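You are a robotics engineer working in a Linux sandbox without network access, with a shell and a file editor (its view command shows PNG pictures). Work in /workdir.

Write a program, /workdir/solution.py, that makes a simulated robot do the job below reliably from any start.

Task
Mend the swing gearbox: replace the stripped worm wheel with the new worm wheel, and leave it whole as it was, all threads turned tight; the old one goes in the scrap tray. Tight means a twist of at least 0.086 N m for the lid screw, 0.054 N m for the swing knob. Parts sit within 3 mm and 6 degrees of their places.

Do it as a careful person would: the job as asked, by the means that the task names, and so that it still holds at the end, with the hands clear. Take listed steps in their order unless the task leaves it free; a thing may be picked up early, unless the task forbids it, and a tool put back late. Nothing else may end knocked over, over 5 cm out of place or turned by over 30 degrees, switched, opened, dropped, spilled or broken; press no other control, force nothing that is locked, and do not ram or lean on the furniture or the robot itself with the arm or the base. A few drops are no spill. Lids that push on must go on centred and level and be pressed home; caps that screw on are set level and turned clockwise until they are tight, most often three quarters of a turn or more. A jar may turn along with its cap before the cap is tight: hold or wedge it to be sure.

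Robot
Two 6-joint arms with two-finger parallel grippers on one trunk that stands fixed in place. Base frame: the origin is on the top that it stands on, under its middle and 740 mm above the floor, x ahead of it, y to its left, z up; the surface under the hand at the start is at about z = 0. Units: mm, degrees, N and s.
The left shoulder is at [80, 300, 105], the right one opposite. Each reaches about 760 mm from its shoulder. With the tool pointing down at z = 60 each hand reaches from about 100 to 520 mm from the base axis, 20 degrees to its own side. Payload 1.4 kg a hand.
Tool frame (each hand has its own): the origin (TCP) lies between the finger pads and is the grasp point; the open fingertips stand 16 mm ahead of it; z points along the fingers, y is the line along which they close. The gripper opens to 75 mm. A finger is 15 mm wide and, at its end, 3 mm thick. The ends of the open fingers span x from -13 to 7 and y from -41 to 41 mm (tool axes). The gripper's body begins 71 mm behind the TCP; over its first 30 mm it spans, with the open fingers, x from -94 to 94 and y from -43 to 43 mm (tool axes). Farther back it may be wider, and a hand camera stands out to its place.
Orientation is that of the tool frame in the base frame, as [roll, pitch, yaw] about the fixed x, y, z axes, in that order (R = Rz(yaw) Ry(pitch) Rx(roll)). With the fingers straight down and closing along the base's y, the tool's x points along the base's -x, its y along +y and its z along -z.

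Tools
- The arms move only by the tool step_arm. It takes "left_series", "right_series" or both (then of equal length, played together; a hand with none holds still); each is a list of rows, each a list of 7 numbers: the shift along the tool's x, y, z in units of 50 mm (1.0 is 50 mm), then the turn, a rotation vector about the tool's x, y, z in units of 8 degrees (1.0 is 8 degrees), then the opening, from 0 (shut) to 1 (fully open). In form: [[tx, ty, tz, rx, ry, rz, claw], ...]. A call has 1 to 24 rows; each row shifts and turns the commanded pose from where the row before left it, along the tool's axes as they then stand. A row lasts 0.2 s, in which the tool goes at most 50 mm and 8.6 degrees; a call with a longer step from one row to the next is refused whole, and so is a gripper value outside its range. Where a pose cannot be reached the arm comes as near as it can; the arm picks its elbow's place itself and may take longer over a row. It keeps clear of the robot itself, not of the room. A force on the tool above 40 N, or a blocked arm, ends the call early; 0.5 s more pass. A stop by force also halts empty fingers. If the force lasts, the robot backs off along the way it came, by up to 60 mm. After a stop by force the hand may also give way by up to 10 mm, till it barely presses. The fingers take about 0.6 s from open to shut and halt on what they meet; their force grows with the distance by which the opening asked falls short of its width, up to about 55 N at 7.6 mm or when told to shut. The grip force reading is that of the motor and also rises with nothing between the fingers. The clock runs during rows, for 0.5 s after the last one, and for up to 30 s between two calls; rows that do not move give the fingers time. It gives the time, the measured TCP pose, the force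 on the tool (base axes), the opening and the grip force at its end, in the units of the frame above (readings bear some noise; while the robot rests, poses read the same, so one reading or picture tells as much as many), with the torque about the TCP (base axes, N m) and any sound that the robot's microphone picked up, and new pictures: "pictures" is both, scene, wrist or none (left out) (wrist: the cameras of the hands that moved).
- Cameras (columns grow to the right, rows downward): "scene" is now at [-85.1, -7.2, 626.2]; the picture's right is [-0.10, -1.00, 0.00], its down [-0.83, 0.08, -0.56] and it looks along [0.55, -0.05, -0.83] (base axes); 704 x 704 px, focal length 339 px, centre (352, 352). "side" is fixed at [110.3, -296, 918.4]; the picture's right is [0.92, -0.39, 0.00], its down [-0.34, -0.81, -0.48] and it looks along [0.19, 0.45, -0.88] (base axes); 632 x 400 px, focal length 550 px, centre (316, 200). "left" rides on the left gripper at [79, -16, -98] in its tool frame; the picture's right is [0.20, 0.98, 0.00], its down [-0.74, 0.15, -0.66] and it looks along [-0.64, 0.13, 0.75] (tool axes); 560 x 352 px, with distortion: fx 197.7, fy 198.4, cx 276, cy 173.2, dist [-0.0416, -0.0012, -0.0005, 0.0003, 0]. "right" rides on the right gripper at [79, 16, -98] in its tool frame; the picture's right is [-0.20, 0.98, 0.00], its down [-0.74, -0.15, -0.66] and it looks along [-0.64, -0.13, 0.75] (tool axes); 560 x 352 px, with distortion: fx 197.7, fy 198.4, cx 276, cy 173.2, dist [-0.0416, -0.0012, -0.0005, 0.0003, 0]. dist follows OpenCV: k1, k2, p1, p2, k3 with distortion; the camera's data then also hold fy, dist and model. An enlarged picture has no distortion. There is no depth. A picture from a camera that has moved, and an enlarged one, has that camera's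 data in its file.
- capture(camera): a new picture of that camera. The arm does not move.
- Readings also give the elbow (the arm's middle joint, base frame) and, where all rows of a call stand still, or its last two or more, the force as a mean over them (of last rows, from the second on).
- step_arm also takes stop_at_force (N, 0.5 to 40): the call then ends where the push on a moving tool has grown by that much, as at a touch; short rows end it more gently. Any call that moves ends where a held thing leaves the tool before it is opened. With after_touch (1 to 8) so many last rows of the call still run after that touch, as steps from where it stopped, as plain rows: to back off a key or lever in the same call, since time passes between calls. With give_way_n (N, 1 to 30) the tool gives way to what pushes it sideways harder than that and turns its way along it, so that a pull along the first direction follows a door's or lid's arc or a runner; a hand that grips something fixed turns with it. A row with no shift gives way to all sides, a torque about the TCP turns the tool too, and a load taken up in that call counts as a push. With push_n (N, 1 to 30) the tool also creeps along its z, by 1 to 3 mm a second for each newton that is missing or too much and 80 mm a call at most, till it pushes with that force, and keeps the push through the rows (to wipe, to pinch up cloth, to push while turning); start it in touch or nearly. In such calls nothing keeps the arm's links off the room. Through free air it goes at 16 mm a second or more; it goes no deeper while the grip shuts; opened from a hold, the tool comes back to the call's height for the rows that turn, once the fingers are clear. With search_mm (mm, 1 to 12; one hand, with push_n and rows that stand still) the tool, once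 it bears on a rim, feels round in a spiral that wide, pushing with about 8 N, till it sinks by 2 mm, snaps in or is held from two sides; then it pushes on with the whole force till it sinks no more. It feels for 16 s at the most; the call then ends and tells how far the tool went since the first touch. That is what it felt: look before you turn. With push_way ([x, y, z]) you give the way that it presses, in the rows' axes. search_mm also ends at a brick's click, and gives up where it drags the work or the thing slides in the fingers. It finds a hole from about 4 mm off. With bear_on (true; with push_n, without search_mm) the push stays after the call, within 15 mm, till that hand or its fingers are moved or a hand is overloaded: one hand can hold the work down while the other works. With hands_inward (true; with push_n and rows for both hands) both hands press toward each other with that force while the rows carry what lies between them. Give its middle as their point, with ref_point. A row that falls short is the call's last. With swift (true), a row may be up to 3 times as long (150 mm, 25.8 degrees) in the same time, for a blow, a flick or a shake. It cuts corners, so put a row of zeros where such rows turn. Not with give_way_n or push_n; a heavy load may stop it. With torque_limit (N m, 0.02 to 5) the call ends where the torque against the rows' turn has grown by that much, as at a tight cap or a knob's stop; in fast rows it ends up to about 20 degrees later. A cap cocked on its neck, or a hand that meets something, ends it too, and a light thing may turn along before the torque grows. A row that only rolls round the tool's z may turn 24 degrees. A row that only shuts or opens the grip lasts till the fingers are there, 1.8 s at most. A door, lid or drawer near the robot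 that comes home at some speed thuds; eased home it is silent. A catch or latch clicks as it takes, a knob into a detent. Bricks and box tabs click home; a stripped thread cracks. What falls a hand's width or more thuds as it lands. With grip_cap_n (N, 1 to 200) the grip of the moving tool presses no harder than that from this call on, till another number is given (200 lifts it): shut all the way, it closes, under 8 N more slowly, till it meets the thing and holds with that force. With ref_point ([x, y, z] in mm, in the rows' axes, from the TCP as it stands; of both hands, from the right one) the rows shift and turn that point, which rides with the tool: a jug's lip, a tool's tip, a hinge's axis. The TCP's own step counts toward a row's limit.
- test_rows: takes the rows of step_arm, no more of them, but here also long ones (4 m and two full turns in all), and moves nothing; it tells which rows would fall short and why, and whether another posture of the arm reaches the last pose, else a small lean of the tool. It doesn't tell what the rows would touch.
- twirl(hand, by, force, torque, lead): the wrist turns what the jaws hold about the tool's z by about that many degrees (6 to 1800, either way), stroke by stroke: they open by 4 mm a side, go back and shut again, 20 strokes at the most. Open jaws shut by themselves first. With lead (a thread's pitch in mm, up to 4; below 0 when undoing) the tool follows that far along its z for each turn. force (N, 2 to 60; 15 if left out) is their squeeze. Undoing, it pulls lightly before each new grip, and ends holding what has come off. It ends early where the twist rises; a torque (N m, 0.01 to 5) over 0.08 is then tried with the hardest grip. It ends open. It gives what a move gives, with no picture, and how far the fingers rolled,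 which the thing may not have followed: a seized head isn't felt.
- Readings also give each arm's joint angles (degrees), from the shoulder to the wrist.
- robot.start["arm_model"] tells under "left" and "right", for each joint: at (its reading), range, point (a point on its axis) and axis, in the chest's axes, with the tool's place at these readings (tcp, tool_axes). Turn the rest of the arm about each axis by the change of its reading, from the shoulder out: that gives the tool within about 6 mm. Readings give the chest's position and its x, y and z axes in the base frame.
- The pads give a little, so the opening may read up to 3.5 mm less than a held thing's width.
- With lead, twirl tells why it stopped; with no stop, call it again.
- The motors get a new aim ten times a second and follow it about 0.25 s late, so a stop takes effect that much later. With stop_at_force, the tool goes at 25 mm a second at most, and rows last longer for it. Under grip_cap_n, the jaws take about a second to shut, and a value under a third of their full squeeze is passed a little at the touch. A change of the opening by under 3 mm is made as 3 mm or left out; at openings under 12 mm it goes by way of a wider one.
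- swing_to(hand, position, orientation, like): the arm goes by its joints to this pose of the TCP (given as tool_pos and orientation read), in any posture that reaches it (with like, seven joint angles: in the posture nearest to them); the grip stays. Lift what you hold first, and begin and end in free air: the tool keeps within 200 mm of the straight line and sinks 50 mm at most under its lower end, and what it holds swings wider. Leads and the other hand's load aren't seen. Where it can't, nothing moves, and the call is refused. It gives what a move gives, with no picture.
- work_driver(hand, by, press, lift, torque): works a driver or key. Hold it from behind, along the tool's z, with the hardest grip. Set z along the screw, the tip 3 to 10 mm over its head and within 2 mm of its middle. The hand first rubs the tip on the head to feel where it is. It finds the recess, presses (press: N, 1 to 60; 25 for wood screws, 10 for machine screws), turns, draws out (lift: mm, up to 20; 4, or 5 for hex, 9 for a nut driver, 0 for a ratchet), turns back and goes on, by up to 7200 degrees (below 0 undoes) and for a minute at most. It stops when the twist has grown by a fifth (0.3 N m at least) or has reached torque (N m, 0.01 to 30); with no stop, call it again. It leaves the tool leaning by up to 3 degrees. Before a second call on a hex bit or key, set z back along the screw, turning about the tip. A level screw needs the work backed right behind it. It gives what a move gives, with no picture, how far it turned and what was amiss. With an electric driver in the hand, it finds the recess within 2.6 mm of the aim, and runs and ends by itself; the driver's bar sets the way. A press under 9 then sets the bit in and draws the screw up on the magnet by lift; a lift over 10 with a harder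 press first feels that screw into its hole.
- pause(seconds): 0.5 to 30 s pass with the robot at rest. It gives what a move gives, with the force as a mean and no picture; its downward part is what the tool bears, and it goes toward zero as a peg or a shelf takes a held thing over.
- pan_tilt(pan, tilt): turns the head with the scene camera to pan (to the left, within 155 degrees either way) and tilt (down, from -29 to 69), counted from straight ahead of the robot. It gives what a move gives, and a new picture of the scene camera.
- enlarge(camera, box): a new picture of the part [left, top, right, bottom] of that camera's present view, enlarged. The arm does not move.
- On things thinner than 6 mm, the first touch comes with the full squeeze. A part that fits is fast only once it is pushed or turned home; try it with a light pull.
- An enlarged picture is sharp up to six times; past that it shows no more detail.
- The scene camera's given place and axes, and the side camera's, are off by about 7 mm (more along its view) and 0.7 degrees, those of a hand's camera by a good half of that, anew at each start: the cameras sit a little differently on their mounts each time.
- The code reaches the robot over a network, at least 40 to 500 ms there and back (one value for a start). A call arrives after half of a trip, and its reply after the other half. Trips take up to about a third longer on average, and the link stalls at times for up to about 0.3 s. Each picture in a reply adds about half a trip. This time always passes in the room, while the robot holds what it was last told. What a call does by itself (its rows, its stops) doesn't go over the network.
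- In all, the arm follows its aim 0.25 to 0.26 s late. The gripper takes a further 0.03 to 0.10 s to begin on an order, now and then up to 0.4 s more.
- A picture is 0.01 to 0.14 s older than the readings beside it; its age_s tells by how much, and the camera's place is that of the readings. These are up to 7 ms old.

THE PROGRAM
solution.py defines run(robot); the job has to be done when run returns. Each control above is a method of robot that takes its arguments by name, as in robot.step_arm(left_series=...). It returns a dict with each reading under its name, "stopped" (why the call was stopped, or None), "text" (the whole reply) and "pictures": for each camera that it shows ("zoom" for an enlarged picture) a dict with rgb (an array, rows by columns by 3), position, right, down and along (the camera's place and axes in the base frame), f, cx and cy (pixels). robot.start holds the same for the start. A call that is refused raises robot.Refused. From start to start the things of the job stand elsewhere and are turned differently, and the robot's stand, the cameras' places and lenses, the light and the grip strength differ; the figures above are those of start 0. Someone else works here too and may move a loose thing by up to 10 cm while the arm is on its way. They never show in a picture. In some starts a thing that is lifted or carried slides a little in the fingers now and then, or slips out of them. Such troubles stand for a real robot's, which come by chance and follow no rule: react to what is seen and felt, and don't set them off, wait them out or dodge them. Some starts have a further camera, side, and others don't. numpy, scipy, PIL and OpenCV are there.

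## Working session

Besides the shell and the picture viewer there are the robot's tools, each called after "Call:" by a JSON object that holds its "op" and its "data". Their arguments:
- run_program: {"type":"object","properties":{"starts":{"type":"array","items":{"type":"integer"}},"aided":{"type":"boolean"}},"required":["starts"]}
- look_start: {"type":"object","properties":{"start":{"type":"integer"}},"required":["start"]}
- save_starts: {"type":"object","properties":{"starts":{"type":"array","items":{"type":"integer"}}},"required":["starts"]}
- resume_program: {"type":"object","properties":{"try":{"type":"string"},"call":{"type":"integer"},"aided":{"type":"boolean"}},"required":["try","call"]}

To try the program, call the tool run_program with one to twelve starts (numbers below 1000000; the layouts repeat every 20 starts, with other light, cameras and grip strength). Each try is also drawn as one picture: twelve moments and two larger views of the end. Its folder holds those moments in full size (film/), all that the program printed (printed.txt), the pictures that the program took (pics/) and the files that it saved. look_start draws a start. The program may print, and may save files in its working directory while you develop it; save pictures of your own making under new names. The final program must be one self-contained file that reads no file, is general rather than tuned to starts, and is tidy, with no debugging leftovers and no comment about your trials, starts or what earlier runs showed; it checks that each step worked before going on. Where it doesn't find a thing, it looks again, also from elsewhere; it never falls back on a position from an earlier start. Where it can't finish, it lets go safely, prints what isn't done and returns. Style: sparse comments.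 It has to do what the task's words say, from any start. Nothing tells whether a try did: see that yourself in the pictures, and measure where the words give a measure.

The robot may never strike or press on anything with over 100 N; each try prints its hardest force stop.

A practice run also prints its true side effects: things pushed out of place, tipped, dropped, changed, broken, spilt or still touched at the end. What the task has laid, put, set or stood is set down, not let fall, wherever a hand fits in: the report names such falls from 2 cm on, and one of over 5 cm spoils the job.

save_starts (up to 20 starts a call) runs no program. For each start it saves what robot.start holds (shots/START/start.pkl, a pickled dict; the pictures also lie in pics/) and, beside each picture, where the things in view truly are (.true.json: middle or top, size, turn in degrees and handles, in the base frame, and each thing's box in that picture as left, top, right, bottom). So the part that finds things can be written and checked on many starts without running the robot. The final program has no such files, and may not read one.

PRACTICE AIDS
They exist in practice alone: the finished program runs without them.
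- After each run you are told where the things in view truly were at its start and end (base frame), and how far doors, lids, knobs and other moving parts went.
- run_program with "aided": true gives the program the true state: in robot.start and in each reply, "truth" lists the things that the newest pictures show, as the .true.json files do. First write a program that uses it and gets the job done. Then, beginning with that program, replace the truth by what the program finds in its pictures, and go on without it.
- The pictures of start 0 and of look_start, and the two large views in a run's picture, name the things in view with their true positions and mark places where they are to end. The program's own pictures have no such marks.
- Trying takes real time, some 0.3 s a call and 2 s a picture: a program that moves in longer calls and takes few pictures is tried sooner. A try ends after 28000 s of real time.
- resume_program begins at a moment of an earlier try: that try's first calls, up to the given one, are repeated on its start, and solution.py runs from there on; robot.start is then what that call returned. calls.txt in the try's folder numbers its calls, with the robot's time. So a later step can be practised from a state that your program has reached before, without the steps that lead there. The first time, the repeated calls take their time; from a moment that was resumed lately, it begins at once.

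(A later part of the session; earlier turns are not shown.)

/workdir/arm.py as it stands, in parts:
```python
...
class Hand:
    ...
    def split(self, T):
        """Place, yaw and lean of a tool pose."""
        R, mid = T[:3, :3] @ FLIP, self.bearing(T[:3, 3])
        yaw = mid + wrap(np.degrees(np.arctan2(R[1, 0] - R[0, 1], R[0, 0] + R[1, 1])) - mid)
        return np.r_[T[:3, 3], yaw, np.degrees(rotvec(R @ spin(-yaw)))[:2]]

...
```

```bash
cd /workdir; grep -h "  tight \|  seated" runs/042_start*/log.txt | cut -c1-60 | paste - - - ; grep -h "  lid \[" runs/042_start*/log.txt | sed 's/array//g; s/\([0-9]\.[0-9][0-9]\)[0-9]*/\1/g; s/lean.*yaw//' | cut -c1-170; grep -h "  home" runs/042_start*/log.txt | cut -c1-120; python3 - <<'E'
import re,glob,numpy as np
np.set_printoptions(precision=2,suppress=True,linewidth=200)
first=[];later=[];D=[];M1=[];M2=[]
for f in glob.glob('runs/043_*/log.txt'):
    prev=None
    for l in open(f):
        if '  lag' in l:
            a,b,q=[np.array(x.split(),float) for x in re.findall(r'\[(.*?)\]',l)]
            same=prev is not None and np.abs(q-prev[1])[:3].max()<4 and abs(q[5]-prev[1][5])<4
            (later if same else first).append(b-a)
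            if same: D.append(b-prev[0])
            prev=(b,q)
        if '  take [' in l:
            m=np.array(re.findall(r'\[(.*?)\]',l)[0].split(),float)
            (M1 if m[2]<-3.5 else M2).append(m)
print(len(first),np.std(first,0),len(later),np.std(later,0),np.std(D,0)); print(len(M1),np.std(M1,0),len(M2),np.std(M2,0))
E
```

```text
381   seated [ 0.23 -0.14 -0.33] 0.64	521   tight [0.29 0.13 0.19] 0.44	383   seated [-0.04  0.36  0.04] 0.62
552   tight [0.45 1.11 0.09] 0.43	703   tight [-0.22  0.42 -0.18] 0.90	451   seated [-0.43 -0.56 -0.13] 0.57
599   tight [-0.13  0.2  -0.23] 0.52	766   tight [-0.26  0.37 -0.5 ] 0.88	425   seated [-0.35  0.14  0.09] 0.63
582   tight [ 0.69  0.11 -0.18] 0.44	745   tight [-0.07  0.51 -0.06] 0.91	360   seated [-0.34 -0.67  0.11] 0.62
516   tight [-0.31  0.22 -0.23] 0.52	681   tight [ 0.02  1.51 -0.25] 0.92	394   seated [ 0.12 -0.16  0.02] 0.63
552   tight [0.25 0.19 0.11] 0.51	711   tight [-0.02  0.37 -0.28] 0.93	369   seated [ 0.   -0.5  -0.59] 0.59
505   tight [-0.21  0.41 -0.23] 0.41	656   tight [-0.51  0.5  -0.58] 0.87	
418   lid [ 0.25 -0.44 35.89]  89.7 (([-36.42,  -3.56,  20.17]), 0.38) (([-36.  ,  -3.18,  20.37]), 0.36) | err [ 0.9 -0.5  3.1] y-92 t6
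445   lid [-0.8   0.03 34.75]  90.1 (([-36.93,   0.56,  19.97]), 0.44) (([-36.88,  -0.85,  19.96]), 0.45) | err [ 0.7 -0.   1.1] y-89 t0
492   lid [ 0.41 -1.51 35.91]  89.8 (([-35.69,  -0.94,  20.15]), 0.36) (([-36.9 ,  -0.22,  20.3 ]), 0.43) | err [-0.2  1.5  1. ] y23 t1
479   lid [ 0.45  0.97 36.45]  90.2 (([-36.61,  -0.47,  19.9 ]), 0.36) (([-36.03,  -0.32,  19.98]), 0.38) | err [-0.5  0.1  1.6] y-95 t1
409   lid [-0.91 -0.52 34.84]  90.1 (([-36.36,   0.14,  19.69]), 0.41) (([-36.78,   0.45,  19.86]), 0.46) | err [0.7 0.4 0.9] y-92 t0
432   lid [ 0.37 -0.24 36.72]  90.0 (([-36.37,   1.16,  19.87]), 0.50) (([-35.08,  -0.03,  19.41]), 0.64) | err [-0.3  0.3  2.3] y-92 t1
445   lid [-0.01 -0.95 35.73]  90.1 (([-34.95,  -0.2 ,  19.45]), 0.64) (([-35.06,  -0.26,  19.62]), 0.61) | err [-0.1  1.   3.2] y-92 t2
402   lid [ 0.23 -0.58 34.74]  90.0 (([-36.18,  -0.59,  19.36]), 0.50) (([-36.21,  -0.17,  20.  ]), 0.35) | err [-0.3  0.6  1.2] y-94 t0
374   home [-4.03 25.39 26.11] lean [-0.07 -0.39] yaw 61.5 | err [ 0.  -1.3 44.5] y-152 t1
420   home [ 4.43 -0.46 31.08] lean [-0.17 -0.18] yaw 90.7 | err [-5.4 -0.5  7.7] y-90 t6
376   home [-3.57 24.76 25.97] lean [-0.05  0.2 ] yaw -56.6 | err [ 0.6  0.2 45.6] y138 t1
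447   home [-0.25  0.51 32.35] lean [ 0.1  -0.04] yaw 90.1 | err [-0.8 -0.5  2.5] y-90 t1
444   home [-2.69 23.86 25.47] lean [-0.05 -0.24] yaw 60.1 | err [-1.3 -0.8 47.1] y-162 t1
494   home [-0.1  -1.17 32.8 ] lean [-0.04 -0.1 ] yaw 89.8 | err [1.1 0.2 3. ] y-90 t1
418   home [-4.44 24.82 25.8 ] lean [ 0.29 -0.13] yaw -60.3 | err [ 0.4 -1.8 47.8] y42 t1
481   home [ 0.53  0.37 31.65] lean [-0.05 -0.17] yaw 90.1 | err [-0.5  0.7  5.1] y-90 t1
353   home [-3.38 22.82 26.21] lean [ 0.17 -0.08] yaw 41.1 | err [ 0.4  1.2 45.4] y163 t0
411   home [-0.12  0.25 33.25] lean [0.29 0.03] yaw 90.0 | err [-0.9 -0.3  1.6] y-90 t1
387   home [-2.09 23.9  26.67] lean [-0.06  0.38] yaw -63.3 | err [-0.9  1.  46.9] y159 t1
447   home [ 0.97 -0.47 30.93] lean [-0.12 -0.27] yaw 90.1 | err [-1.  -0.5  5.9] y-91 t2
362   home [-2.6  24.15 25.07] lean [ 0.19 -0.42] yaw 61.9 | err [ 0.6 -1.1 48.5] y-166 t1
404   home [ 0.22 -0.72 32.84] lean [ 0.14 -0.03] yaw 90.0 | err [ 0.8 -0.3  2. ] y-90 t0
107 [0.17 0.21 0.22 0.19 0.13 0.17] 358 [0.13 0.2  0.26 0.22 0.15 0.18] [0.15 0.23 0.3  0.25 0.18 0.21]
84 [0.97 0.8  1.04] 93 [0.56 0.58 0.83]
```

```bash
cd /workdir && ls && wc -l vis.py models.py arm.py survey.py loose.py job.py dev.py devlog.py solution.py && cat vis.py
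```

```text
__pycache__
arm.py
arm_v1.py
bundle.py
dev.py
devlog.py
drops.py
ex.py
fits.pkl
fits2.pkl
job.py
kin.py
lay.py
lib0.py
lib1.py
loose.py
models.py
models_b1.py
mont.py
mounts.pkl
old
pics
plot.py
runs
shots
snap
solution.py
start0
survey.py
survey_b1.py
t1.py
t10.py
t11.py
t12.py
t13.py
t14.py
t15.py
t16.py
t17.py
t18.py
t19.py
t2.py
t20.py
t21.py
t22.py
t23.py
t24.py
t3.py
t4.py
t5.py
t6.py
t7.py
t8.py
t9.py
vis.py
  311 vis.py
  145 models.py
  351 arm.py
  120 survey.py
   86 loose.py
  570 job.py
   65 dev.py
   39 devlog.py
   45 solution.py
 1732 total
import cv2
import numpy as np
from scipy.optimize import lsq_linear
from scipy.spatial import ConvexHull
from scipy.spatial.transform import Rotation


def vec(*a):
    return np.array(a, float)


def unit(v):
    return v / np.maximum(np.linalg.norm(v, axis=-1, keepdims=True), 1e-9)


def rot(v):
    return Rotation.from_rotvec(v).as_matrix()


def rotvec(R):
    return Rotation.from_matrix(R).as_rotvec()


def frame(p=(0, 0, 0), R=None):
    T = np.eye(4)
    T[:3, 3] = p
    if R is not None:
        T[:3, :3] = R
    return T


def inv(T):
    return frame(-T[:3, :3].T @ T[:3, 3], T[:3, :3].T)


def apply(T, X):
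    return np.asarray(X, float) @ T[:3, :3].T + T[:3, 3]


def twist(x):
    return frame(x[:3], rot(x[3:]))


class View:
    """A picture with its lens model and colour gradients."""

    def __init__(self, pic):
        self.rgb = np.asarray(pic["rgb"])
        self.h, self.w = self.rgb.shape[:2]
        self.f = vec(pic["f"], pic.get("fy", pic["f"]))
        self.c = vec(pic["cx"], pic["cy"])
        self.k = pic.get("dist")
        R = np.column_stack([pic["right"], pic["down"], pic["along"]])
        self.told = frame(pic["position"], Rotation.from_matrix(R).as_matrix())
        self.pose, self.covers = self.told, []
        self.image = self.rgb.astype(np.float32)
        self.level = cv2.GaussianBlur(self.image, (0, 0), 2.5) + 12
        self.slopes = {}

    def gradient(self, blur):
        if blur not in self.slopes:
            g = cv2.GaussianBlur(self.image, (0, 0), blur)
            self.slopes[blur] = [cv2.Sobel(g, cv2.CV_32F, *d) * (blur + 0.5) / 3.2 for d in ((1, 0), (0, 1))]
        return self.slopes[blur]

    def pixels(self, C):
        """Pixels of points given in the camera's frame."""
        a = C[..., :2] / np.maximum(C[..., 2:], 1.0)
        if self.k is not None:
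            k1, k2, p1, p2 = self.k[:4]
            x, y = a[..., 0], a[..., 1]
            r = np.minimum(x * x + y * y, 4.0)
            s = 1 + k1 * r + k2 * r * r
            a = np.stack([x * s + 2 * p1 * x * y + p2 * (r + 2 * x * x),
                          y * s + p1 * (r + 2 * y * y) + 2 * p2 * x * y], -1)
        return a * self.f + self.c

    def project(self, X):
        return self.pixels(apply(inv(self.pose), X))

    def on_plane(self, u, z):
        a = (np.asarray(u, float) - self.c) / self.f
        b = a.copy()
        for _ in range(6):
            ray = np.concatenate([b, np.ones_like(b[..., :1])], -1)
            b = b + a - (self.pixels(ray * 100) - self.c) / self.f
        d = np.concatenate([b, np.ones_like(b[..., :1])], -1) @ self.pose[:3, :3].T
        o = self.pose[:3, 3]
        return o + d * ((z - o[2]) / d[..., 2:])

    def inside(self, u, margin=3):
        return ((u > margin) & (u < vec(self.w, self.h) - margin)).all(-1)

    def sample(self, image, u):
        m = (np.asarray(u) - 0.5).astype(np.float32)
        out = cv2.remap(image, m.reshape(-1, m.shape[-2], 2), None, cv2.INTER_LINEAR, borderMode=cv2.BORDER_CONSTANT)
        return out.reshape(m.shape[:-1] + (-1,))


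def zoom_box(view, X):
    """The part of a picture that holds the points X, in the picture's own proportions."""
    u, full = view.project(X), vec(view.w, view.h)
    half = full / 2 * np.clip(((u.max(0) - u.min(0)) / full).max(), 1 / 6, 1)
    middle = np.clip((u.max(0) + u.min(0)) / 2, half, full - half)
    return [float(v) for v in (*(middle - half), *(middle + half))]


def cube(p, half):
    return np.asarray(p) + np.array([(a, b, c) for a in (-1, 1) for b in (-1, 1) for c in (-1, 1)]) * half


class Shape:
    """Sample points on a thing's edges, and the convex solids that may hide them."""

    def __init__(self, step=2.0):
        self.step = step
        self.rows = np.zeros((0, 16))
        self.tubes = []
        self.solids = []
        self.bores = []
        self.skin = np.zeros((0, 3))

    def add(self, X, T, inner, tint, weight, facing):
        X = np.atleast_2d(X)
        n = len(X)
        tint = np.zeros(3) if tint is None else unit(vec(*tint))
        cols = [X, unit(np.broadcast_to(T, X.shape)), np.broadcast_to(inner, X.shape), np.tile(tint, (n, 1)),
                np.full((n, 1), weight), np.broadcast_to(facing, X.shape)]
        self.rows = np.vstack([self.rows, np.hstack(cols)])

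    def line(self, a, b, inner=(0, 0, 0), tint=None, weight=1.0, step=None, facing=(0, 0, 0)):
        a, b = vec(*a), vec(*b)
        length = np.linalg.norm(b - a)
        n = max(2, int(length / (step or self.step)))
        t = np.linspace(min(1.2 / length, 0.25), max(1 - 1.2 / length, 0.75), n)[:, None]
        self.add(a + t * (b - a), b - a, vec(*inner), tint, weight, facing)

    def rectangle(self, x, y, z, side=0, **how):
        """side: 1 keeps the edges whose wall faces the camera, -1 those whose wall is turned away."""
        c = [(x[0], y[0], z), (x[1], y[0], z), (x[1], y[1], z), (x[0], y[1], z)]
        for i in range(4):
            out = vec(*((0, -1, 0), (1, 0, 0), (0, 1, 0), (-1, 0, 0))[i])
            self.line(c[i], c[(i + 1) % 4], (np.mean(x), np.mean(y), z), facing=side * out, **how)

    def circle(self, centre, r, tint=None, weight=1.0, side=0):
        a = np.linspace(0, 2 * np.pi, max(16, int(8 * r / self.step)), endpoint=False)
        d = np.column_stack([np.cos(a), np.sin(a), 0 * a])
        self.add(vec(*centre) + r * d, np.cross([0, 0, 1], d), vec(*centre), tint, weight, side * d)

    def bore(self, centre, r, facing, **how):
        self.bores.append((vec(*centre), r, facing))
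        self.circle(centre, r, **how)

    def tube(self, xy, r, z, tint=None, weight=1.0, solid=True):
        self.tubes.append((vec(*xy), r, z, tint, weight))
        if solid:
            a = np.linspace(0, 2 * np.pi, 16, endpoint=False)
            self.solid([(xy[0] + k * (r - 0.2) * np.cos(t), xy[1] + k * (r - 0.2) * np.sin(t), h)
                        for t in a for k in (1, 0.75, 0.5) for h in np.linspace(z[0] + 0.2, z[1] - 0.2, 3)])

    def solid(self, corners):
        self.skin = np.vstack([self.skin, corners])
        self.solids.append(np.unique(ConvexHull(np.array(corners, float)).equations.round(5), axis=0))

    def block(self, x, y, z, e=0.3):
        self.solid([(a, b, c) for a in (x[0] + e, x[1] - e) for b in (y[0] + e, y[1] - e) for c in (z[0] + e, z[1] - e)])

    def walls(self, x, y, thick, z):
        for k in (1, -1):
            self.block(sorted((k * x, k * (x - thick))), (-y, y), z)
            self.block((-x, x), sorted((k * y, k * (y - thick))), z)

    def edges(self, eye):
        """The samples together with the round parts' outlines as seen from eye."""
        extra = Shape(self.step / 2)
        for xy, r, z, tint, weight in self.tubes:
            d = eye[:2] - xy
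            far = np.linalg.norm(d)
            if far > 1.5 * r and weight > 0:
                for s in (1, -1):
                    p = xy + r * (r * d + s * np.sqrt(far ** 2 - r ** 2) * vec(-d[1], d[0])) / far ** 2
                    extra.line((*p, z[0]), (*p, z[1]), (*xy, np.mean(z)), tint, weight)
        return np.vstack([self.rows, extra.rows])

    def among(self, things):
        """This shape, hidden in part by other shapes that stand at given poses."""
        s = Shape(self.step)
        s.rows, s.tubes = self.rows, self.tubes
        s.solids = self.solids + [planes @ inv(T) for shape, T in things for planes in shape.solids]
        return s

    def distance(self, X):
        """Roughly how far each point lies outside the solids."""
        return np.min([(X @ planes[:, :3].T + planes[:, 3]).max(-1) for planes in self.solids], 0)

    def hides(self, eye, X):
        hidden = np.zeros(len(X), bool)
        for planes in self.solids:
            a = planes[:, :3] @ eye + planes[:, 3]
            d = (X - eye) @ planes[:, :3].T
            t = -a / np.where(np.abs(d) < 1e-9, 1e-9, d)
            enter = np.where(d < 0, t, 0).max(1)
            leave = np.where(d >= 0, t, 1).min(1)
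            hidden |= np.maximum(enter, 0) < np.minimum(leave, 1)
        return hidden


def visible_edges(view, shape, T):
    """Edge samples of a shape at T that the view shows, their pixels and their outward normals."""
    A = inv(view.pose) @ T
    eye = inv(A)[:3, 3]
    rows = shape.edges(eye)
    C = apply(A, rows[:, :3])
    rows = rows[(C[:, 2] > 30) & view.inside(view.pixels(C)) & (((eye - rows[:, :3]) * rows[:, 13:]).sum(1) >= 0)]
    rows = rows[~shape.among([(s, inv(T) @ S) for s, S in view.covers]).hides(eye, rows[:, :3])]
    u = view.pixels(apply(A, rows[:, :3]))
    t = unit(view.pixels(apply(A, rows[:, :3] + 0.2 * rows[:, 3:6])) - u)
    n = np.column_stack([-t[:, 1], t[:, 0]])
    n *= np.where(((u - view.pixels(apply(A, rows[:, 6:9]))) * n).sum(1) < 0, -1, 1)[:, None]
    return rows, u, n


def edge_response(view, u, n, tint, blur, local=False):
    """Strength of the expected edge at pixels u (samples x places x 2)."""
    level = np.maximum(view.sample(view.level, u), 12)
    if not local:
        level = level.mean(1, keepdims=True)
    gx, gy = (view.sample(g, u) / level for g in view.gradient(blur))
    nx, ny = n[:, 0, None, None], n[:, 1, None, None]
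    across, along = gx * nx + gy * ny, gy * nx - gx * ny
    signed = np.abs(tint).sum(1)[:, None] > 0
    a = np.where(signed, -(across * tint[:, None]).sum(2), np.linalg.norm(across, axis=2))
    b = np.where(signed, np.abs((along * tint[:, None]).sum(2)), np.linalg.norm(along, axis=2))
    return a, b


def fit(view, shape, start, spread, reach=6.0, rounds=3, floor=0.035):
    """Refine a shape's pose against the edges in a view.

    spread gives the prior's deviations in the shape's own axes (mm, degrees).
    Returns the pose, the share of samples that lie on an edge, and the pose's covariance."""
    sd = np.r_[spread[:3], np.radians(spread[3:])]
    x, h = np.zeros(6), vec(0.01, 0.01, 0.01, 1e-4, 1e-4, 1e-4)
    for k in range(rounds):
        r = max(2.5, reach / 2 ** k)
        steps = np.arange(-r, r + 0.01, 0.5)
        rows, u, n = visible_edges(view, shape, start @ twist(x))
        if len(rows) < 12:
            return start, 0.0, np.diag(sd ** 2)
        a, b = edge_response(view, u[:, None] + steps[:, None] * n[:, None], n, rows[:, 9:12], 1.0 if r < 8 else 1.5)
        mid, lo, hi = a[:, 1:-1], a[:, :-2], a[:, 2:]
        power = np.where((mid >= lo) & (mid > hi) & (mid > floor) & (mid > 1.5 * b[:, 1:-1]), mid, 0)
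        place = steps[1:-1] + 0.25 * (lo - hi) / np.minimum(lo - 2 * mid + hi, -1e-6)
        best = np.argsort(-power, 1)[:, :3]
        strength = np.minimum(np.take_along_axis(power, best, 1) / (5 * floor), 1)
        place, weight = np.clip(np.take_along_axis(place, best, 1), -r, r), rows[:, 12]
        moved = [((view.project(apply(start @ twist(x + h * e), rows[:, :3])) - u) * n).sum(1) for e in np.eye(6)]
        J, dx = np.column_stack(moved) / h, np.zeros(6)
        for s in np.geomspace(r / 2, max(0.6, r / 5), 8):
            miss = place - (J @ dx)[:, None]
            p = strength * np.exp(-0.5 * (miss / s) ** 2)
            w = weight[:, None] * p / (p.sum(1, keepdims=True) + 0.3) / (4 * s * s)
            H = J.T @ (J * w.sum(1)[:, None]) + np.diag(1 / sd ** 2)
            dx += np.linalg.solve(H, J.T @ (w * miss).sum(1) - (x + dx) / sd ** 2)
        x += dx
    near = (np.abs(place - (J @ dx)[:, None]) < 1.0) & (strength > 0)
    return start @ twist(x), float(weight @ near.any(1) / weight.sum()), np.linalg.inv(H)


def edge_scores(view, shape, T, moves, blur):
    """How well a shape's edges show after each of many small moves (4 x 4, applied after T)."""
    rows, _, n = visible_edges(view, shape, T)
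    if len(rows) < 12:
        return np.zeros(len(moves))
    pick = np.linspace(0, len(rows) - 1, min(len(rows), 200)).astype(int)
    rows, n, X = rows[pick], n[pick], apply(T, rows[pick, :3])
    u = view.project(np.einsum("kij,nj->nki", moves[:, :3, :3], X) + moves[:, :3, 3])
    a, b = edge_response(view, u, n, rows[:, 9:12], blur, True)
    return rows[:, 12] @ np.clip(a - b, 0, 0.2) / rows[:, 12].sum()


def grid(reach, step):
    g = np.arange(-reach, reach + 0.01, step)
    return np.stack(np.meshgrid(g, g), -1).reshape(-1, 2)


def sweep(view, shape, T, reach, rolls=(0,), blur=2.0):
    """Coarse search for a shape over small turns of the camera, up to reach pixels."""
    shifts = grid(reach, blur)
    turns = np.tile(np.eye(4), (len(shifts), 1, 1))
    turns[:, :3, :3] = rot(np.column_stack([-shifts[:, 1], shifts[:, 0], 0 * shifts[:, 0]]) / view.f[0])
    turns = view.pose @ turns @ inv(view.pose)
    found = []
    for roll in rolls:
        S = frame(T[:3, 3], rot(np.radians(roll) * unit(T[:3, 3] - view.pose[:3, 3])) @ T[:3, :3])
        score = edge_scores(view, shape, S, turns, blur) * (1 - 0.15 * (shifts ** 2).sum(1) / reach ** 2)
        found.append((score.max(), turns[score.argmax()] @ S))
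    return max(found, key=lambda f: f[0])[1]


def slide(view, shape, poses, reach, step):
    """Coarse search for a shape over level shifts of the given poses, up to reach mm."""
    shifts = grid(reach, step)
    moves = np.tile(np.eye(4), (len(shifts), 1, 1))
    moves[:, :2, 3] = shifts
    found = []
    for T in poses:
        blur = round(float(np.clip(0.7 * step * view.f[0] / np.linalg.norm(T[:3, 3] - view.pose[:3, 3]), 1, 4)))
        score = edge_scores(view, shape, T, moves, blur)
        found.append((score.max(), moves[score.argmax()] @ T))
    return [T for _, T in sorted(found, key=lambda f: -f[0])]
```

```bash
cd /workdir && cat models.py && cat arm.py
```

```text
from vis import *

BRIGHT, DARK, WOOD, CREAM = (1, 1, 1), (-1, -1, -1), (1, 0, -1), (0.2, 0.5, 1)
SLATE = (-1, -0.5, 0.3)
UP = vec(0, 0, 1)
BOARD_TOP, WHEEL_SEAT, LID_SEAT, SCREW_SEAT, KNOB_SEAT, SPINDLE_TOP = 12.0, 27.0, 32.6, 53.0, 56.0, 67.5
SPINDLE, POST, HOLDER = vec(-3, 24), vec(0, -38), vec(-25, -130)


def landmarks():
    s = Shape(2.5)
    s.rectangle((-75, 165), (-250, 250), 11.3, tint=WOOD, step=8, side=-1)
    s.rectangle((-75, 165), (-250, 250), 3.7, tint=WOOD, step=8, side=1, weight=0.3)
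    s.rectangle((-66, -47.9), (-55.1, 55.1), 12.1, tint=CREAM)
    s.block((-38.5, 38.5), (-62.5, 62.5), (12, 23))
    return s


def bench():
    s = landmarks()
    x, y = (-38.55, 38.55), (-62.55, 62.55)
    s.rectangle(x, y, 23, side=-1, tint=DARK, weight=0.2)
    s.rectangle(x, y, 23, side=1, tint=BRIGHT, weight=0.3)
    s.rectangle(x, y, 12, side=1, tint=DARK, weight=0.3)
    x, y = HOLDER[0] + vec(-11, 11), HOLDER[1] + vec(-11, 11)
    s.rectangle(x, y, 25.7, side=-1, tint=DARK, weight=0.2)
    s.rectangle(x, y, 25.7, side=1, tint=BRIGHT, weight=0.3)
    s.circle((*HOLDER, 25.7), 2.85, tint=DARK)
    s.block(x, y, (12, 25.7))
    return s


def housing():
    """The open housing, in the board's frame."""
    s = Shape(2.0)
    s.rectangle((-27.95, 27.95), (-51.95, 51.95), 32.75)
    s.rectangle((-22.6, 22.6), (-46.6, 46.6), 37.6, weight=0.5)
    s.rectangle((-25.2, 25.2), (-49.1, 49.1), 37.6, side=1, weight=0.3)
    s.walls(28, 52, 5.4, (12, 32.5))
    s.walls(25.2, 49.1, 2.6, (30, 37.5))
    s.block((9, 19), (0, 46), (20, 34))
    s.step = 1.0
    s.circle((*POST, 50.3), 5.6)
    s.tube(POST, 5.6, (33, 50.3), weight=0.5)
    s.tube(SPINDLE, 2.75, (33, SPINDLE_TOP), weight=0)
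    return s


def ground():
    s = Shape()
    s.block((-600, 600), (-900, 900), (-50, 0), 0)
    s.block((-75, 165), (-250, 250), (0, BOARD_TOP), 0)
    return s


def lid():
    """The lid with the screw riding in it; its x runs from the screw to the spindle's hole."""
    s = Shape(2.0)
    x, y = (-52, 52), (-28.05, 28.05)
    s.rectangle(x, y, 20.15, side=-1, tint=SLATE)
    s.rectangle(x, y, 20.15, side=1, tint=BRIGHT, weight=0.5)
    s.rectangle(x, y, 0, side=1, tint=DARK, weight=0.5)
    s.block(x, y, (0, 20.15))
    s.bore((SPINDLE[1], -SPINDLE[0], 20.15), 5.2, 1, weight=0.5)
    s.skin = s.rows[:, :3]
    s.tube((POST[1], 0), 8.5, (20.2, 39), weight=0)
    return s


def screw():
    """The thumb screw's head."""
    s = Shape(0.6)
    s.circle((0, 0, 15.5), 8.15)
    s.circle((0, 0, 0.3), 8.15, side=1, weight=0.5)
    s.tube((0, 0), 8.4, (0.5, 15), weight=0.5)
    return s


def knob():
    s = Shape(0.6)
    s.circle((0, 0, 26), 10.73, tint=SLATE)
    s.tube((0, 0), 11.2, (12.4, 25.5), weight=0.3)
    s.circle((0, 0, 12.4), 11.25, side=1, weight=0.2)
    s.circle((0, 0, 0), 7.3, side=1, tint=DARK)
    s.tube((0, 0), 7.3, (0, 12.4), tint=DARK)
    s.bore((0, 0, 0), 3.2, -1, tint=DARK)
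    return s


def wheel():
    s = Shape(0.6)
    s.bore((0, 0, 20.8), 3.92, 1, tint=DARK, weight=2)
    s.bore((0, 0, 0), 3.92, -1, tint=DARK, weight=2)
    s.circle((0, 0, 20.8), 8.5, side=1, weight=0.3)
    s.circle((0, 0, 20.3), 9.0, side=-1)
    s.circle((0, 0, 7.8), 9.0, side=1)
    s.tube((0, 0), 9.0, (7.8, 20.3))
    s.tube((0, 0), 15.3, (0, 7.7), weight=0)
    return s


def tray():
    s = Shape()
    s.block((-50, 50), (-37.5, 37.5), (0, 4))
    s.walls(50, 37.5, 4, (0, 20.5))
    return s


def finger_outline(width):
    s = Shape(1.6)
    for side in (1, -1):
        def at(x, y, z):
            return x, side * (width / 2 + y), z
        front, back, heel = at(4.9, -0.2, 14.45), at(-7.8, -0.25, 13.55), at(-41.5, 1.35, -25)
        tip, knee, root = at(5.0, 2.7, 15.4), at(5.3, 7.6, -12.45), at(5.7, 16.7, -35)
        tint = (-1, -0.8, -0.4)
        s.line(back, heel, at(0, 8, -10), tint, weight=0.5)
        s.line(front, back, at(0, 8, 0), tint, step=2.5)
        s.line(front, tip, at(0, 2, -10), tint, weight=3)
        s.line(tip, knee, at(0, -5, 0), tint)
        s.line(knee, root, at(0, -5, -20), tint)
    return s


def finger_sections(width, side):
    """Corners of a finger at its tip, its knee and its root."""
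    sections = [(16.5, 6.5, -9, 4), (-12.5, 7, -33, 9), (-66, 9, -85, 30)]
    return np.array([[(x, side * (width / 2 + y), z) for x in (front, back) for y in (-1.2, thick)]
                     for z, front, back, thick in sections])


def gripper(width):
    s = Shape()
    for side in (1, -1):
        tip, knee, root = finger_sections(width, side)
        s.solid([*tip, *knee])
        s.solid([*knee, *root])
    s.block((-95, 5), (-62, 62), (-110, -66))
    return s


def finger_points(width):
    rings = [ring for side in (1, -1) for tip, knee, root in [finger_sections(width, side)]
             for ring in (*np.linspace(tip, knee, 4), *np.linspace(knee, root, 5))]
    return np.vstack([np.linspace(ring[:2], ring[2:], 4).reshape(-1, 3) for ring in rings])
from models import *
from devlog import log, pr, keep

JOINTS = [0, 1, 3, 4, 5, 6]
OPEN = 75.0
FLIP = np.diag([-1.0, 1, -1])


class Trouble(Exception):
    """A step went wrong in a way that a new look may mend."""


def wrap(deg):
    return (deg + 180) % 360 - 180


def spin(deg):
    return rot(np.radians(deg) * UP)


def down(p, yaw, pitch=0.0):
    """Tool pose at p with the fingers down, pitched about their closing line."""
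    return frame(p, spin(yaw) @ FLIP @ rot(vec(0, np.radians(pitch), 0)))


def raised(T, dz):
    return frame(dz * UP) @ T


def gap(A, B):
    """Shift and turn that lead from pose B to pose A."""
    return np.r_[A[:3, 3] - B[:3, 3], rotvec(A[:3, :3] @ B[:3, :3].T)]


def between(A, B, t):
    d = gap(B, A) * t
    return frame(A[:3, 3] + d[:3], rot(d[3:]) @ A[:3, :3])


class Chain:
    """Kinematics of one arm, as its motors read it."""

    def __init__(self, start, side):
        m, chest = start["arm_model"][side], vec(*start["chest position"])
        self.at = np.radians(m["at"])[JOINTS]
        self.limits = np.radians(np.array(m["range"])[JOINTS] + [2.0, -2.0])
        self.limits[2, 0] += np.radians(10)
        self.points = np.array(m["point"])[JOINTS] + chest
        self.axes = unit(np.array(m["axis"])[JOINTS])
        self.tool = frame(chest + m["tcp"], Rotation.from_matrix(np.transpose(m["tool_axes"])).as_matrix())

    def pose(self, q, jacobian=False):
        T, axes, points = np.eye(4), [], []
        for R, a, p in zip(rot(self.axes * (q - self.at)[:, None]), self.axes, self.points):
            axes.append(T[:3, :3] @ a)
            points.append(apply(T, p))
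            T = T @ frame(p - R @ p, R)
        T = T @ self.tool
        if jacobian:
            return T, np.vstack([np.cross(axes, T[:3, 3] - np.array(points)).T, np.transpose(axes)])
        return T

    def solve(self, goal, q, bounded=True):
        """Joint angles for a pose; at a joint's end the place is kept and the tool leans."""
        q = np.array(q, float)
        lo, hi = self.limits.T if bounded else (-9.0, 9.0)
        q = np.clip(q, lo, hi)
        w = vec(1, 1, 1, 20, 20, 20)
        for _ in range(40):
            T, J = self.pose(q, True)
            A, e = np.vstack([J * w[:, None], 1.5 * np.eye(6)]), np.r_[gap(goal, T) * w, np.zeros(6)]
            d = np.linalg.solve(A.T @ A, A.T @ e)
            if ((q + d < lo) | (q + d > hi)).any():
                d = lsq_linear(A, e, (lo - q, hi - q), method="bvls").x
            q = q + d * min(1, 0.25 / max(np.abs(d).max(), 1e-9))
            if np.abs(d).max() < 2e-5:
                break
        return q


class Hand:
    """One arm, steered in the board's frame by what its camera sees.

    A Kalman filter holds how the true pose departs from the readings: joint offsets,
    joint play, and a shift and tilt of the arm's foot."""

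    PLAY = np.radians([0.2, 0.15, 0.15, 0.15, 0.15, 0.2])
    BACKLASH = np.radians([0.17, 0.03, 0.02, 0.09, 0.06, 0.04])
    SLACK = np.radians([0.35, 0.9, 0.7, 0.44, 0.58, 0.65]) + BACKLASH
    SAG = np.radians([0, -0.12, -0.08, -0.08, 0, 0])

    def __init__(self, robot, side, board):
        self.robot, self.side, self.board = robot, side, board
        self.chain = Chain(robot.start, side)
        self.foot = frame(self.chain.points[0])
        self.error = np.zeros(17)
        self.cov = np.diag(np.r_[np.radians([1, 1.2, 1.2, 2.5, 2.5, 2.5]), self.PLAY, 10, 10, 4, np.radians([0.4, 0.8])] ** 2)
        self.lag = self.usual_lag = self.SAG + self.SLACK * [-1, 1, 1, -1, -1, -1]
        self.way, self.motors, self.command = np.zeros(6), None, None
        self.load, self.off_centre = [], 0.0
        self.note(robot.start)
        self.command = self.read
        self.opening = OPEN
        self.fixed_at = self.q
        self.lens = View(robot.start["pictures"][side])
        self.mount = self.told_mount = inv(self.read) @ self.lens.told
        self.ready = False

    def note(self, reply):
        s = self.side
        self.reply, self.settled = reply, False
        self.read = frame(reply[s + "_tool_pos"], Rotation.from_euler("xyz", reply[s + "_orientation"], degrees=True).as_matrix())
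        motors = self.chain.solve(self.read, np.radians(reply[s + "_joint angles"])[JOINTS], False)
        if self.command is not None:
            pull = (self.chain.solve(self.command, motors, False) - motors - self.SAG) / self.SLACK
            self.way = np.where(np.abs(motors - self.motors) > 0.002, np.clip(4 * pull, -1, 1), self.way)
        self.motors, self.q = motors, motors - self.BACKLASH * self.way
        self.width = reply[s + "_width"]
        return reply

    def stand(self, error):
        return inv(self.board) @ self.foot @ twist(np.r_[error[12:], 0]) @ inv(self.foot)

    def predict(self, q, error=None):
        e = self.error if error is None else error
        return self.stand(e) @ self.chain.pose(q + e[:6] + e[6:12])

    @property
    def pose(self):
        return self.predict(self.q)

    def joints_for(self, goal, seed=None):
        """Motor angles that truly bring the tool to goal."""
        offset = self.error[:6] + self.error[6:12]
        seed = self.q if seed is None else seed
        ideal = self.chain.solve(inv(self.stand(self.error)) @ goal, seed + offset, False) - offset
        lo, hi = self.chain.limits.T
        if ((ideal > lo) & (ideal < hi)).all():
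            return ideal
        q = np.clip(ideal, lo, hi)
        for _ in range(3):
            now, d = self.chain.pose(q), gap(self.board @ goal, self.board @ self.predict(q))
            q = self.chain.solve(frame(now[:3, 3] + d[:3], rot(d[3:]) @ now[:3, :3]), q)
        return q

    def strain(self, goal):
        """How badly a pose suits the arm: by the lean that it needs, and by a nearly straight elbow."""
        q = self.joints_for(goal)
        return np.degrees(np.linalg.norm(gap(goal, self.predict(q))[3:])) + max(0, 65 - np.degrees(q[2])) / 12

    def learn(self, seen, spread):
        """Take in a measured tool pose with its covariance."""
        kept = np.ones(17)
        kept[6:12] = np.exp(-np.abs(self.q - self.fixed_at).max() / 0.1 - 0.2)
        self.fixed_at = self.q
        self.error *= kept
        self.cov *= np.outer(kept, kept)
        self.cov[6:12, 6:12] += np.diag(self.PLAY ** 2 * (1 - kept[6] ** 2))
        self.cov[12:14, 12:14] += 0.03 * np.eye(2)
        prior = self.error.copy()
        h = np.r_[np.full(12, 1e-4), 0.01, 0.01, 0.01, 1e-4, 1e-4]
        for _ in range(2):
            now = self.pose
            H = np.column_stack([gap(self.predict(self.q, self.error + h * e), now) / (h @ e) for e in np.eye(17)])
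            K = self.cov @ H.T @ np.linalg.inv(H @ self.cov @ H.T + spread)
            self.error = prior + K @ (gap(seen, now) + H @ (self.error - prior))
        self.cov = self.cov - K @ H @ self.cov

    def rows_through(self, poses, opening):
        rows = []
        for T in poses:
            d = inv(self.command) @ T
            n = int(max(1, np.ceil(np.linalg.norm(d[:3, 3]) / 48), np.ceil(np.degrees(np.linalg.norm(rotvec(d[:3, :3]))) / 8.3)))
            start = self.command
            for i in range(1, n + 1):
                step = between(start, T, i / n)
                d = inv(self.command) @ step
                rows.append([float(v) for v in (*d[:3, 3] / 50, *np.degrees(rotvec(d[:3, :3])) / 8, opening / OPEN)])
                self.command = step
        return rows

    def send(self, poses, opening=None, **options):
        """Play commanded poses, a row each. True if a torque limit ended them."""
        self.opening = self.opening if opening is None else float(np.clip(opening, 0, OPEN))
        return self.play(self.rows_through(poses, self.opening), **options)

    def play(self, rows, **options):
        for i in range(0, len(rows), 24):
            reply = self.note(self.robot.step_arm(**{self.side + "_series": rows[i:i + 24]}, **options))
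            if reply["stopped"]:
                self.command = self.read
                if "torque_limit" in options and "torque" in reply["stopped"]:
                    return True
                raise Trouble("the %s arm was stopped (%s)" % (self.side, reply["stopped"]))
        return False

    def settle(self):
        """The joints creep on for a moment after a move."""
        if not self.settled:
            self.note(self.robot.pause(seconds=0.8))
            self.settled = True

    def anchor(self):
        """Steps are relative and their small errors add up; this sets the commanded pose anew."""
        T = self.aim(self.q + self.SAG)
        try:
            reply = self.robot.swing_to(hand=self.side, position=T[:3, 3].tolist(), like=self.reply[self.side + "_joint angles"],
                                        orientation=Rotation.from_matrix(T[:3, :3]).as_euler("xyz", degrees=True).tolist())
        except self.robot.Refused:
            log('anchor refused')
            return
        self.command = T
        self.note(reply)

    def aim(self, q):
        return self.chain.pose(np.clip(q, *self.chain.limits.T))

    @property
    def base(self):
        return (inv(self.board) @ self.foot)[:3, 3]

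    def bearing(self, p):
        """Yaw at which the wrist's roll is in the middle of its range."""
        d = p - self.base
        return np.degrees(np.arctan2(d[1], d[0]))

    def split(self, T):
        """Place, yaw and lean of a tool pose."""
        R, mid = T[:3, :3] @ FLIP, self.bearing(T[:3, 3])
        yaw = mid + wrap(np.degrees(np.arctan2(R[1, 0] - R[0, 1], R[0, 0] + R[1, 1])) - mid)
        return np.r_[T[:3, 3], yaw, np.degrees(rotvec(R @ spin(-yaw)))[:2]]

    def trace(self, poses):
        path = [self.q]
        for T in poses:
            path.append(self.joints_for(T, path[-1]))
        return path[1:]

    def line(self, A, B, step):
        a, b = self.split(A), self.split(B)
        n = int(max(1, np.ceil(np.linalg.norm((b - a)[:3]) / step), np.ceil(np.linalg.norm((b - a)[3:]) / 7.9)))
        return [frame(c[:3], rot(np.radians([*c[4:], 0])) @ spin(c[3]) @ FLIP) for c in np.linspace(a, b, n + 1)[1:]]

    def follow(self, poses, opening=None, **options):
        """Pass through true poses, with each joint's aim ahead of it by its friction."""
        path = np.array([self.q] + self.trace(poses))
        way = np.clip(np.diff(path, axis=0) / np.radians(0.1), -1, 1)
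        return self.send([self.aim(q) for q in path[1:] + self.SAG + self.SLACK * way], opening, **options)

    def go(self, *goals, step=25.0, **options):
        stops = [self.pose, *goals]
        return self.follow([T for A, B in zip(stops, goals) for T in self.line(A, B, step)], **options)

    def stroke(self, goal, rise=15.0, opening=None):
        """Come down on goal so that friction holds each joint back by the same amount every time."""
        top = raised(goal, rise)
        q = self.joints_for(top)
        back = self.joints_for(raised(top, 6), q) + np.radians([1.2, -2.6, 0, 0, 1.8, 2.0])
        if self.pose[2, 3] < top[2, 3] - 3:
            self.go(top, step=8, opening=opening)
        path = [back, back, (back + q) / 2, q] + self.trace(self.line(top, goal, 5.0))
        self.send([self.aim(q + self.lag) for q in path + path[-1:]], opening)
        self.settle()
        lag = self.chain.solve(self.command, self.q, False) - self.q
        log('  lag', self.side, np.degrees(self.lag).round(2), np.degrees(lag).round(2), np.degrees(self.q).round(0))
        self.lag = self.lag + 0.6 * (lag - self.lag)
        self.usual_lag = self.usual_lag + 0.15 * np.clip(lag - self.usual_lag, -0.008, 0.008)

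    def sink(self, goal, step=3.0):
        """Carry a stroke on downward."""
        self.send([self.aim(q + self.lag) for q in self.trace(self.line(self.pose, goal, step))])
        self.settle()

    def lift(self, goal):
        """Go straight up to goal; friction makes the first move fall short."""
        self.go(goal, step=2.5)
        self.settle()
        short = goal[2, 3] - self.pose[2, 3]
        if short > 1:
            self.go(raised(goal, min(short, 4)), step=2.5)

    def shut(self, force):
        """Grip, with the joints' aims set where the arm stands."""
        rows = self.rows_through([self.aim(self.q + self.SAG)], self.opening)
        self.opening = 0.0
        return self.play(rows + self.rows_through([self.command], 0.0), grip_cap_n=force)

    def release(self, opening):
        self.load = []
        self.send([self.command], opening)
        self.anchor()

    def picture(self, box=None):
        self.settle()
        if box is None:
            view = View(self.robot.capture(camera=self.side)["pictures"][self.side])
        else:
            view = View(self.robot.enlarge(camera=self.side, box=box)["pictures"]["zoom"])
        return self.place(view)

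    def close_up(self, X):
        self.settle()
        self.lens.pose = self.pose @ self.mount
        return self.picture(zoom_box(self.lens, X))

    def place(self, view):
        """Put a picture where the hand's camera now is thought to be."""
        tool = self.pose
        view.pose = tool @ self.mount @ inv(self.read @ self.told_mount) @ view.told
        view.covers = [(gripper(self.width), tool)] + [(shape, tool @ T) for shape, T in self.load]
        return view

    def fix(self, view, things, wide=False):
        """Measure the true pose against the board; False if the board wasn't recognised."""
        scene, here = bench().among(things), np.eye(4)
        share = 0.0
        if not wide:
            found, share, cov = fit(view, scene, here, (2, 2, 2, 0.6, 0.6, 0.6), reach=5)
        if share < 0.72:
            marks = landmarks().among(things)
            S = sweep(view, marks, here, 30 if wide else 12, (-6, -3, 0, 3, 6) if wide else (0,))
            S = fit(view, marks, S, (12, 12, 12, 4, 4, 4), reach=16, rounds=4)[0]
            other = fit(view, scene, S, (3, 3, 3, 1, 1, 1), reach=4)
            if other[1] > share + 0.03:
                found, share, cov = other
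        self.share = share  # dev
        if share < 0.58:
            return False
        tool = inv(found) @ self.pose
        A = np.eye(6)
        A[:3, 3:] = np.cross(np.eye(3), tool[:3, 3]).T
        self.learn(tool, A @ cov @ A.T + np.diag(vec(0.05, 0.05, 0.05, 3e-4, 3e-4, 3e-4) ** 2))
        self.place(view)
        return True

    def calibrate(self):
        """Find where the camera sits by the outline of the fingers."""
        seen = []
        for opening in (50, OPEN):
            self.send([self.command] * 4, opening)
            view = self.picture([176, 105, 376, 231])
            view.pose, view.covers = inv(self.read) @ view.told, []
            seen.append((view, finger_outline(self.width)))
        T = frame(apply(sweep(*seen[-1], np.eye(4), 42, blur=3.0), 10 * UP) - 10 * UP)
        T = fit(*seen[-1], T, (4, 3, 4, 0.2, 0.2, 0.2), reach=16, rounds=4)[0]
        fits = [fit(*pair, T, (2, 2, 2, 0.1, 0.1, 0.1), reach=4) for pair in seen]
        log('calib', [(f[0][:3, 3], round(f[1], 2)) for f in fits])
        if min(f[1] for f in fits) < 0.6:
            return False
        self.mount = inv(between(fits[0][0], fits[1][0], 0.5)) @ self.told_mount
        return True
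```

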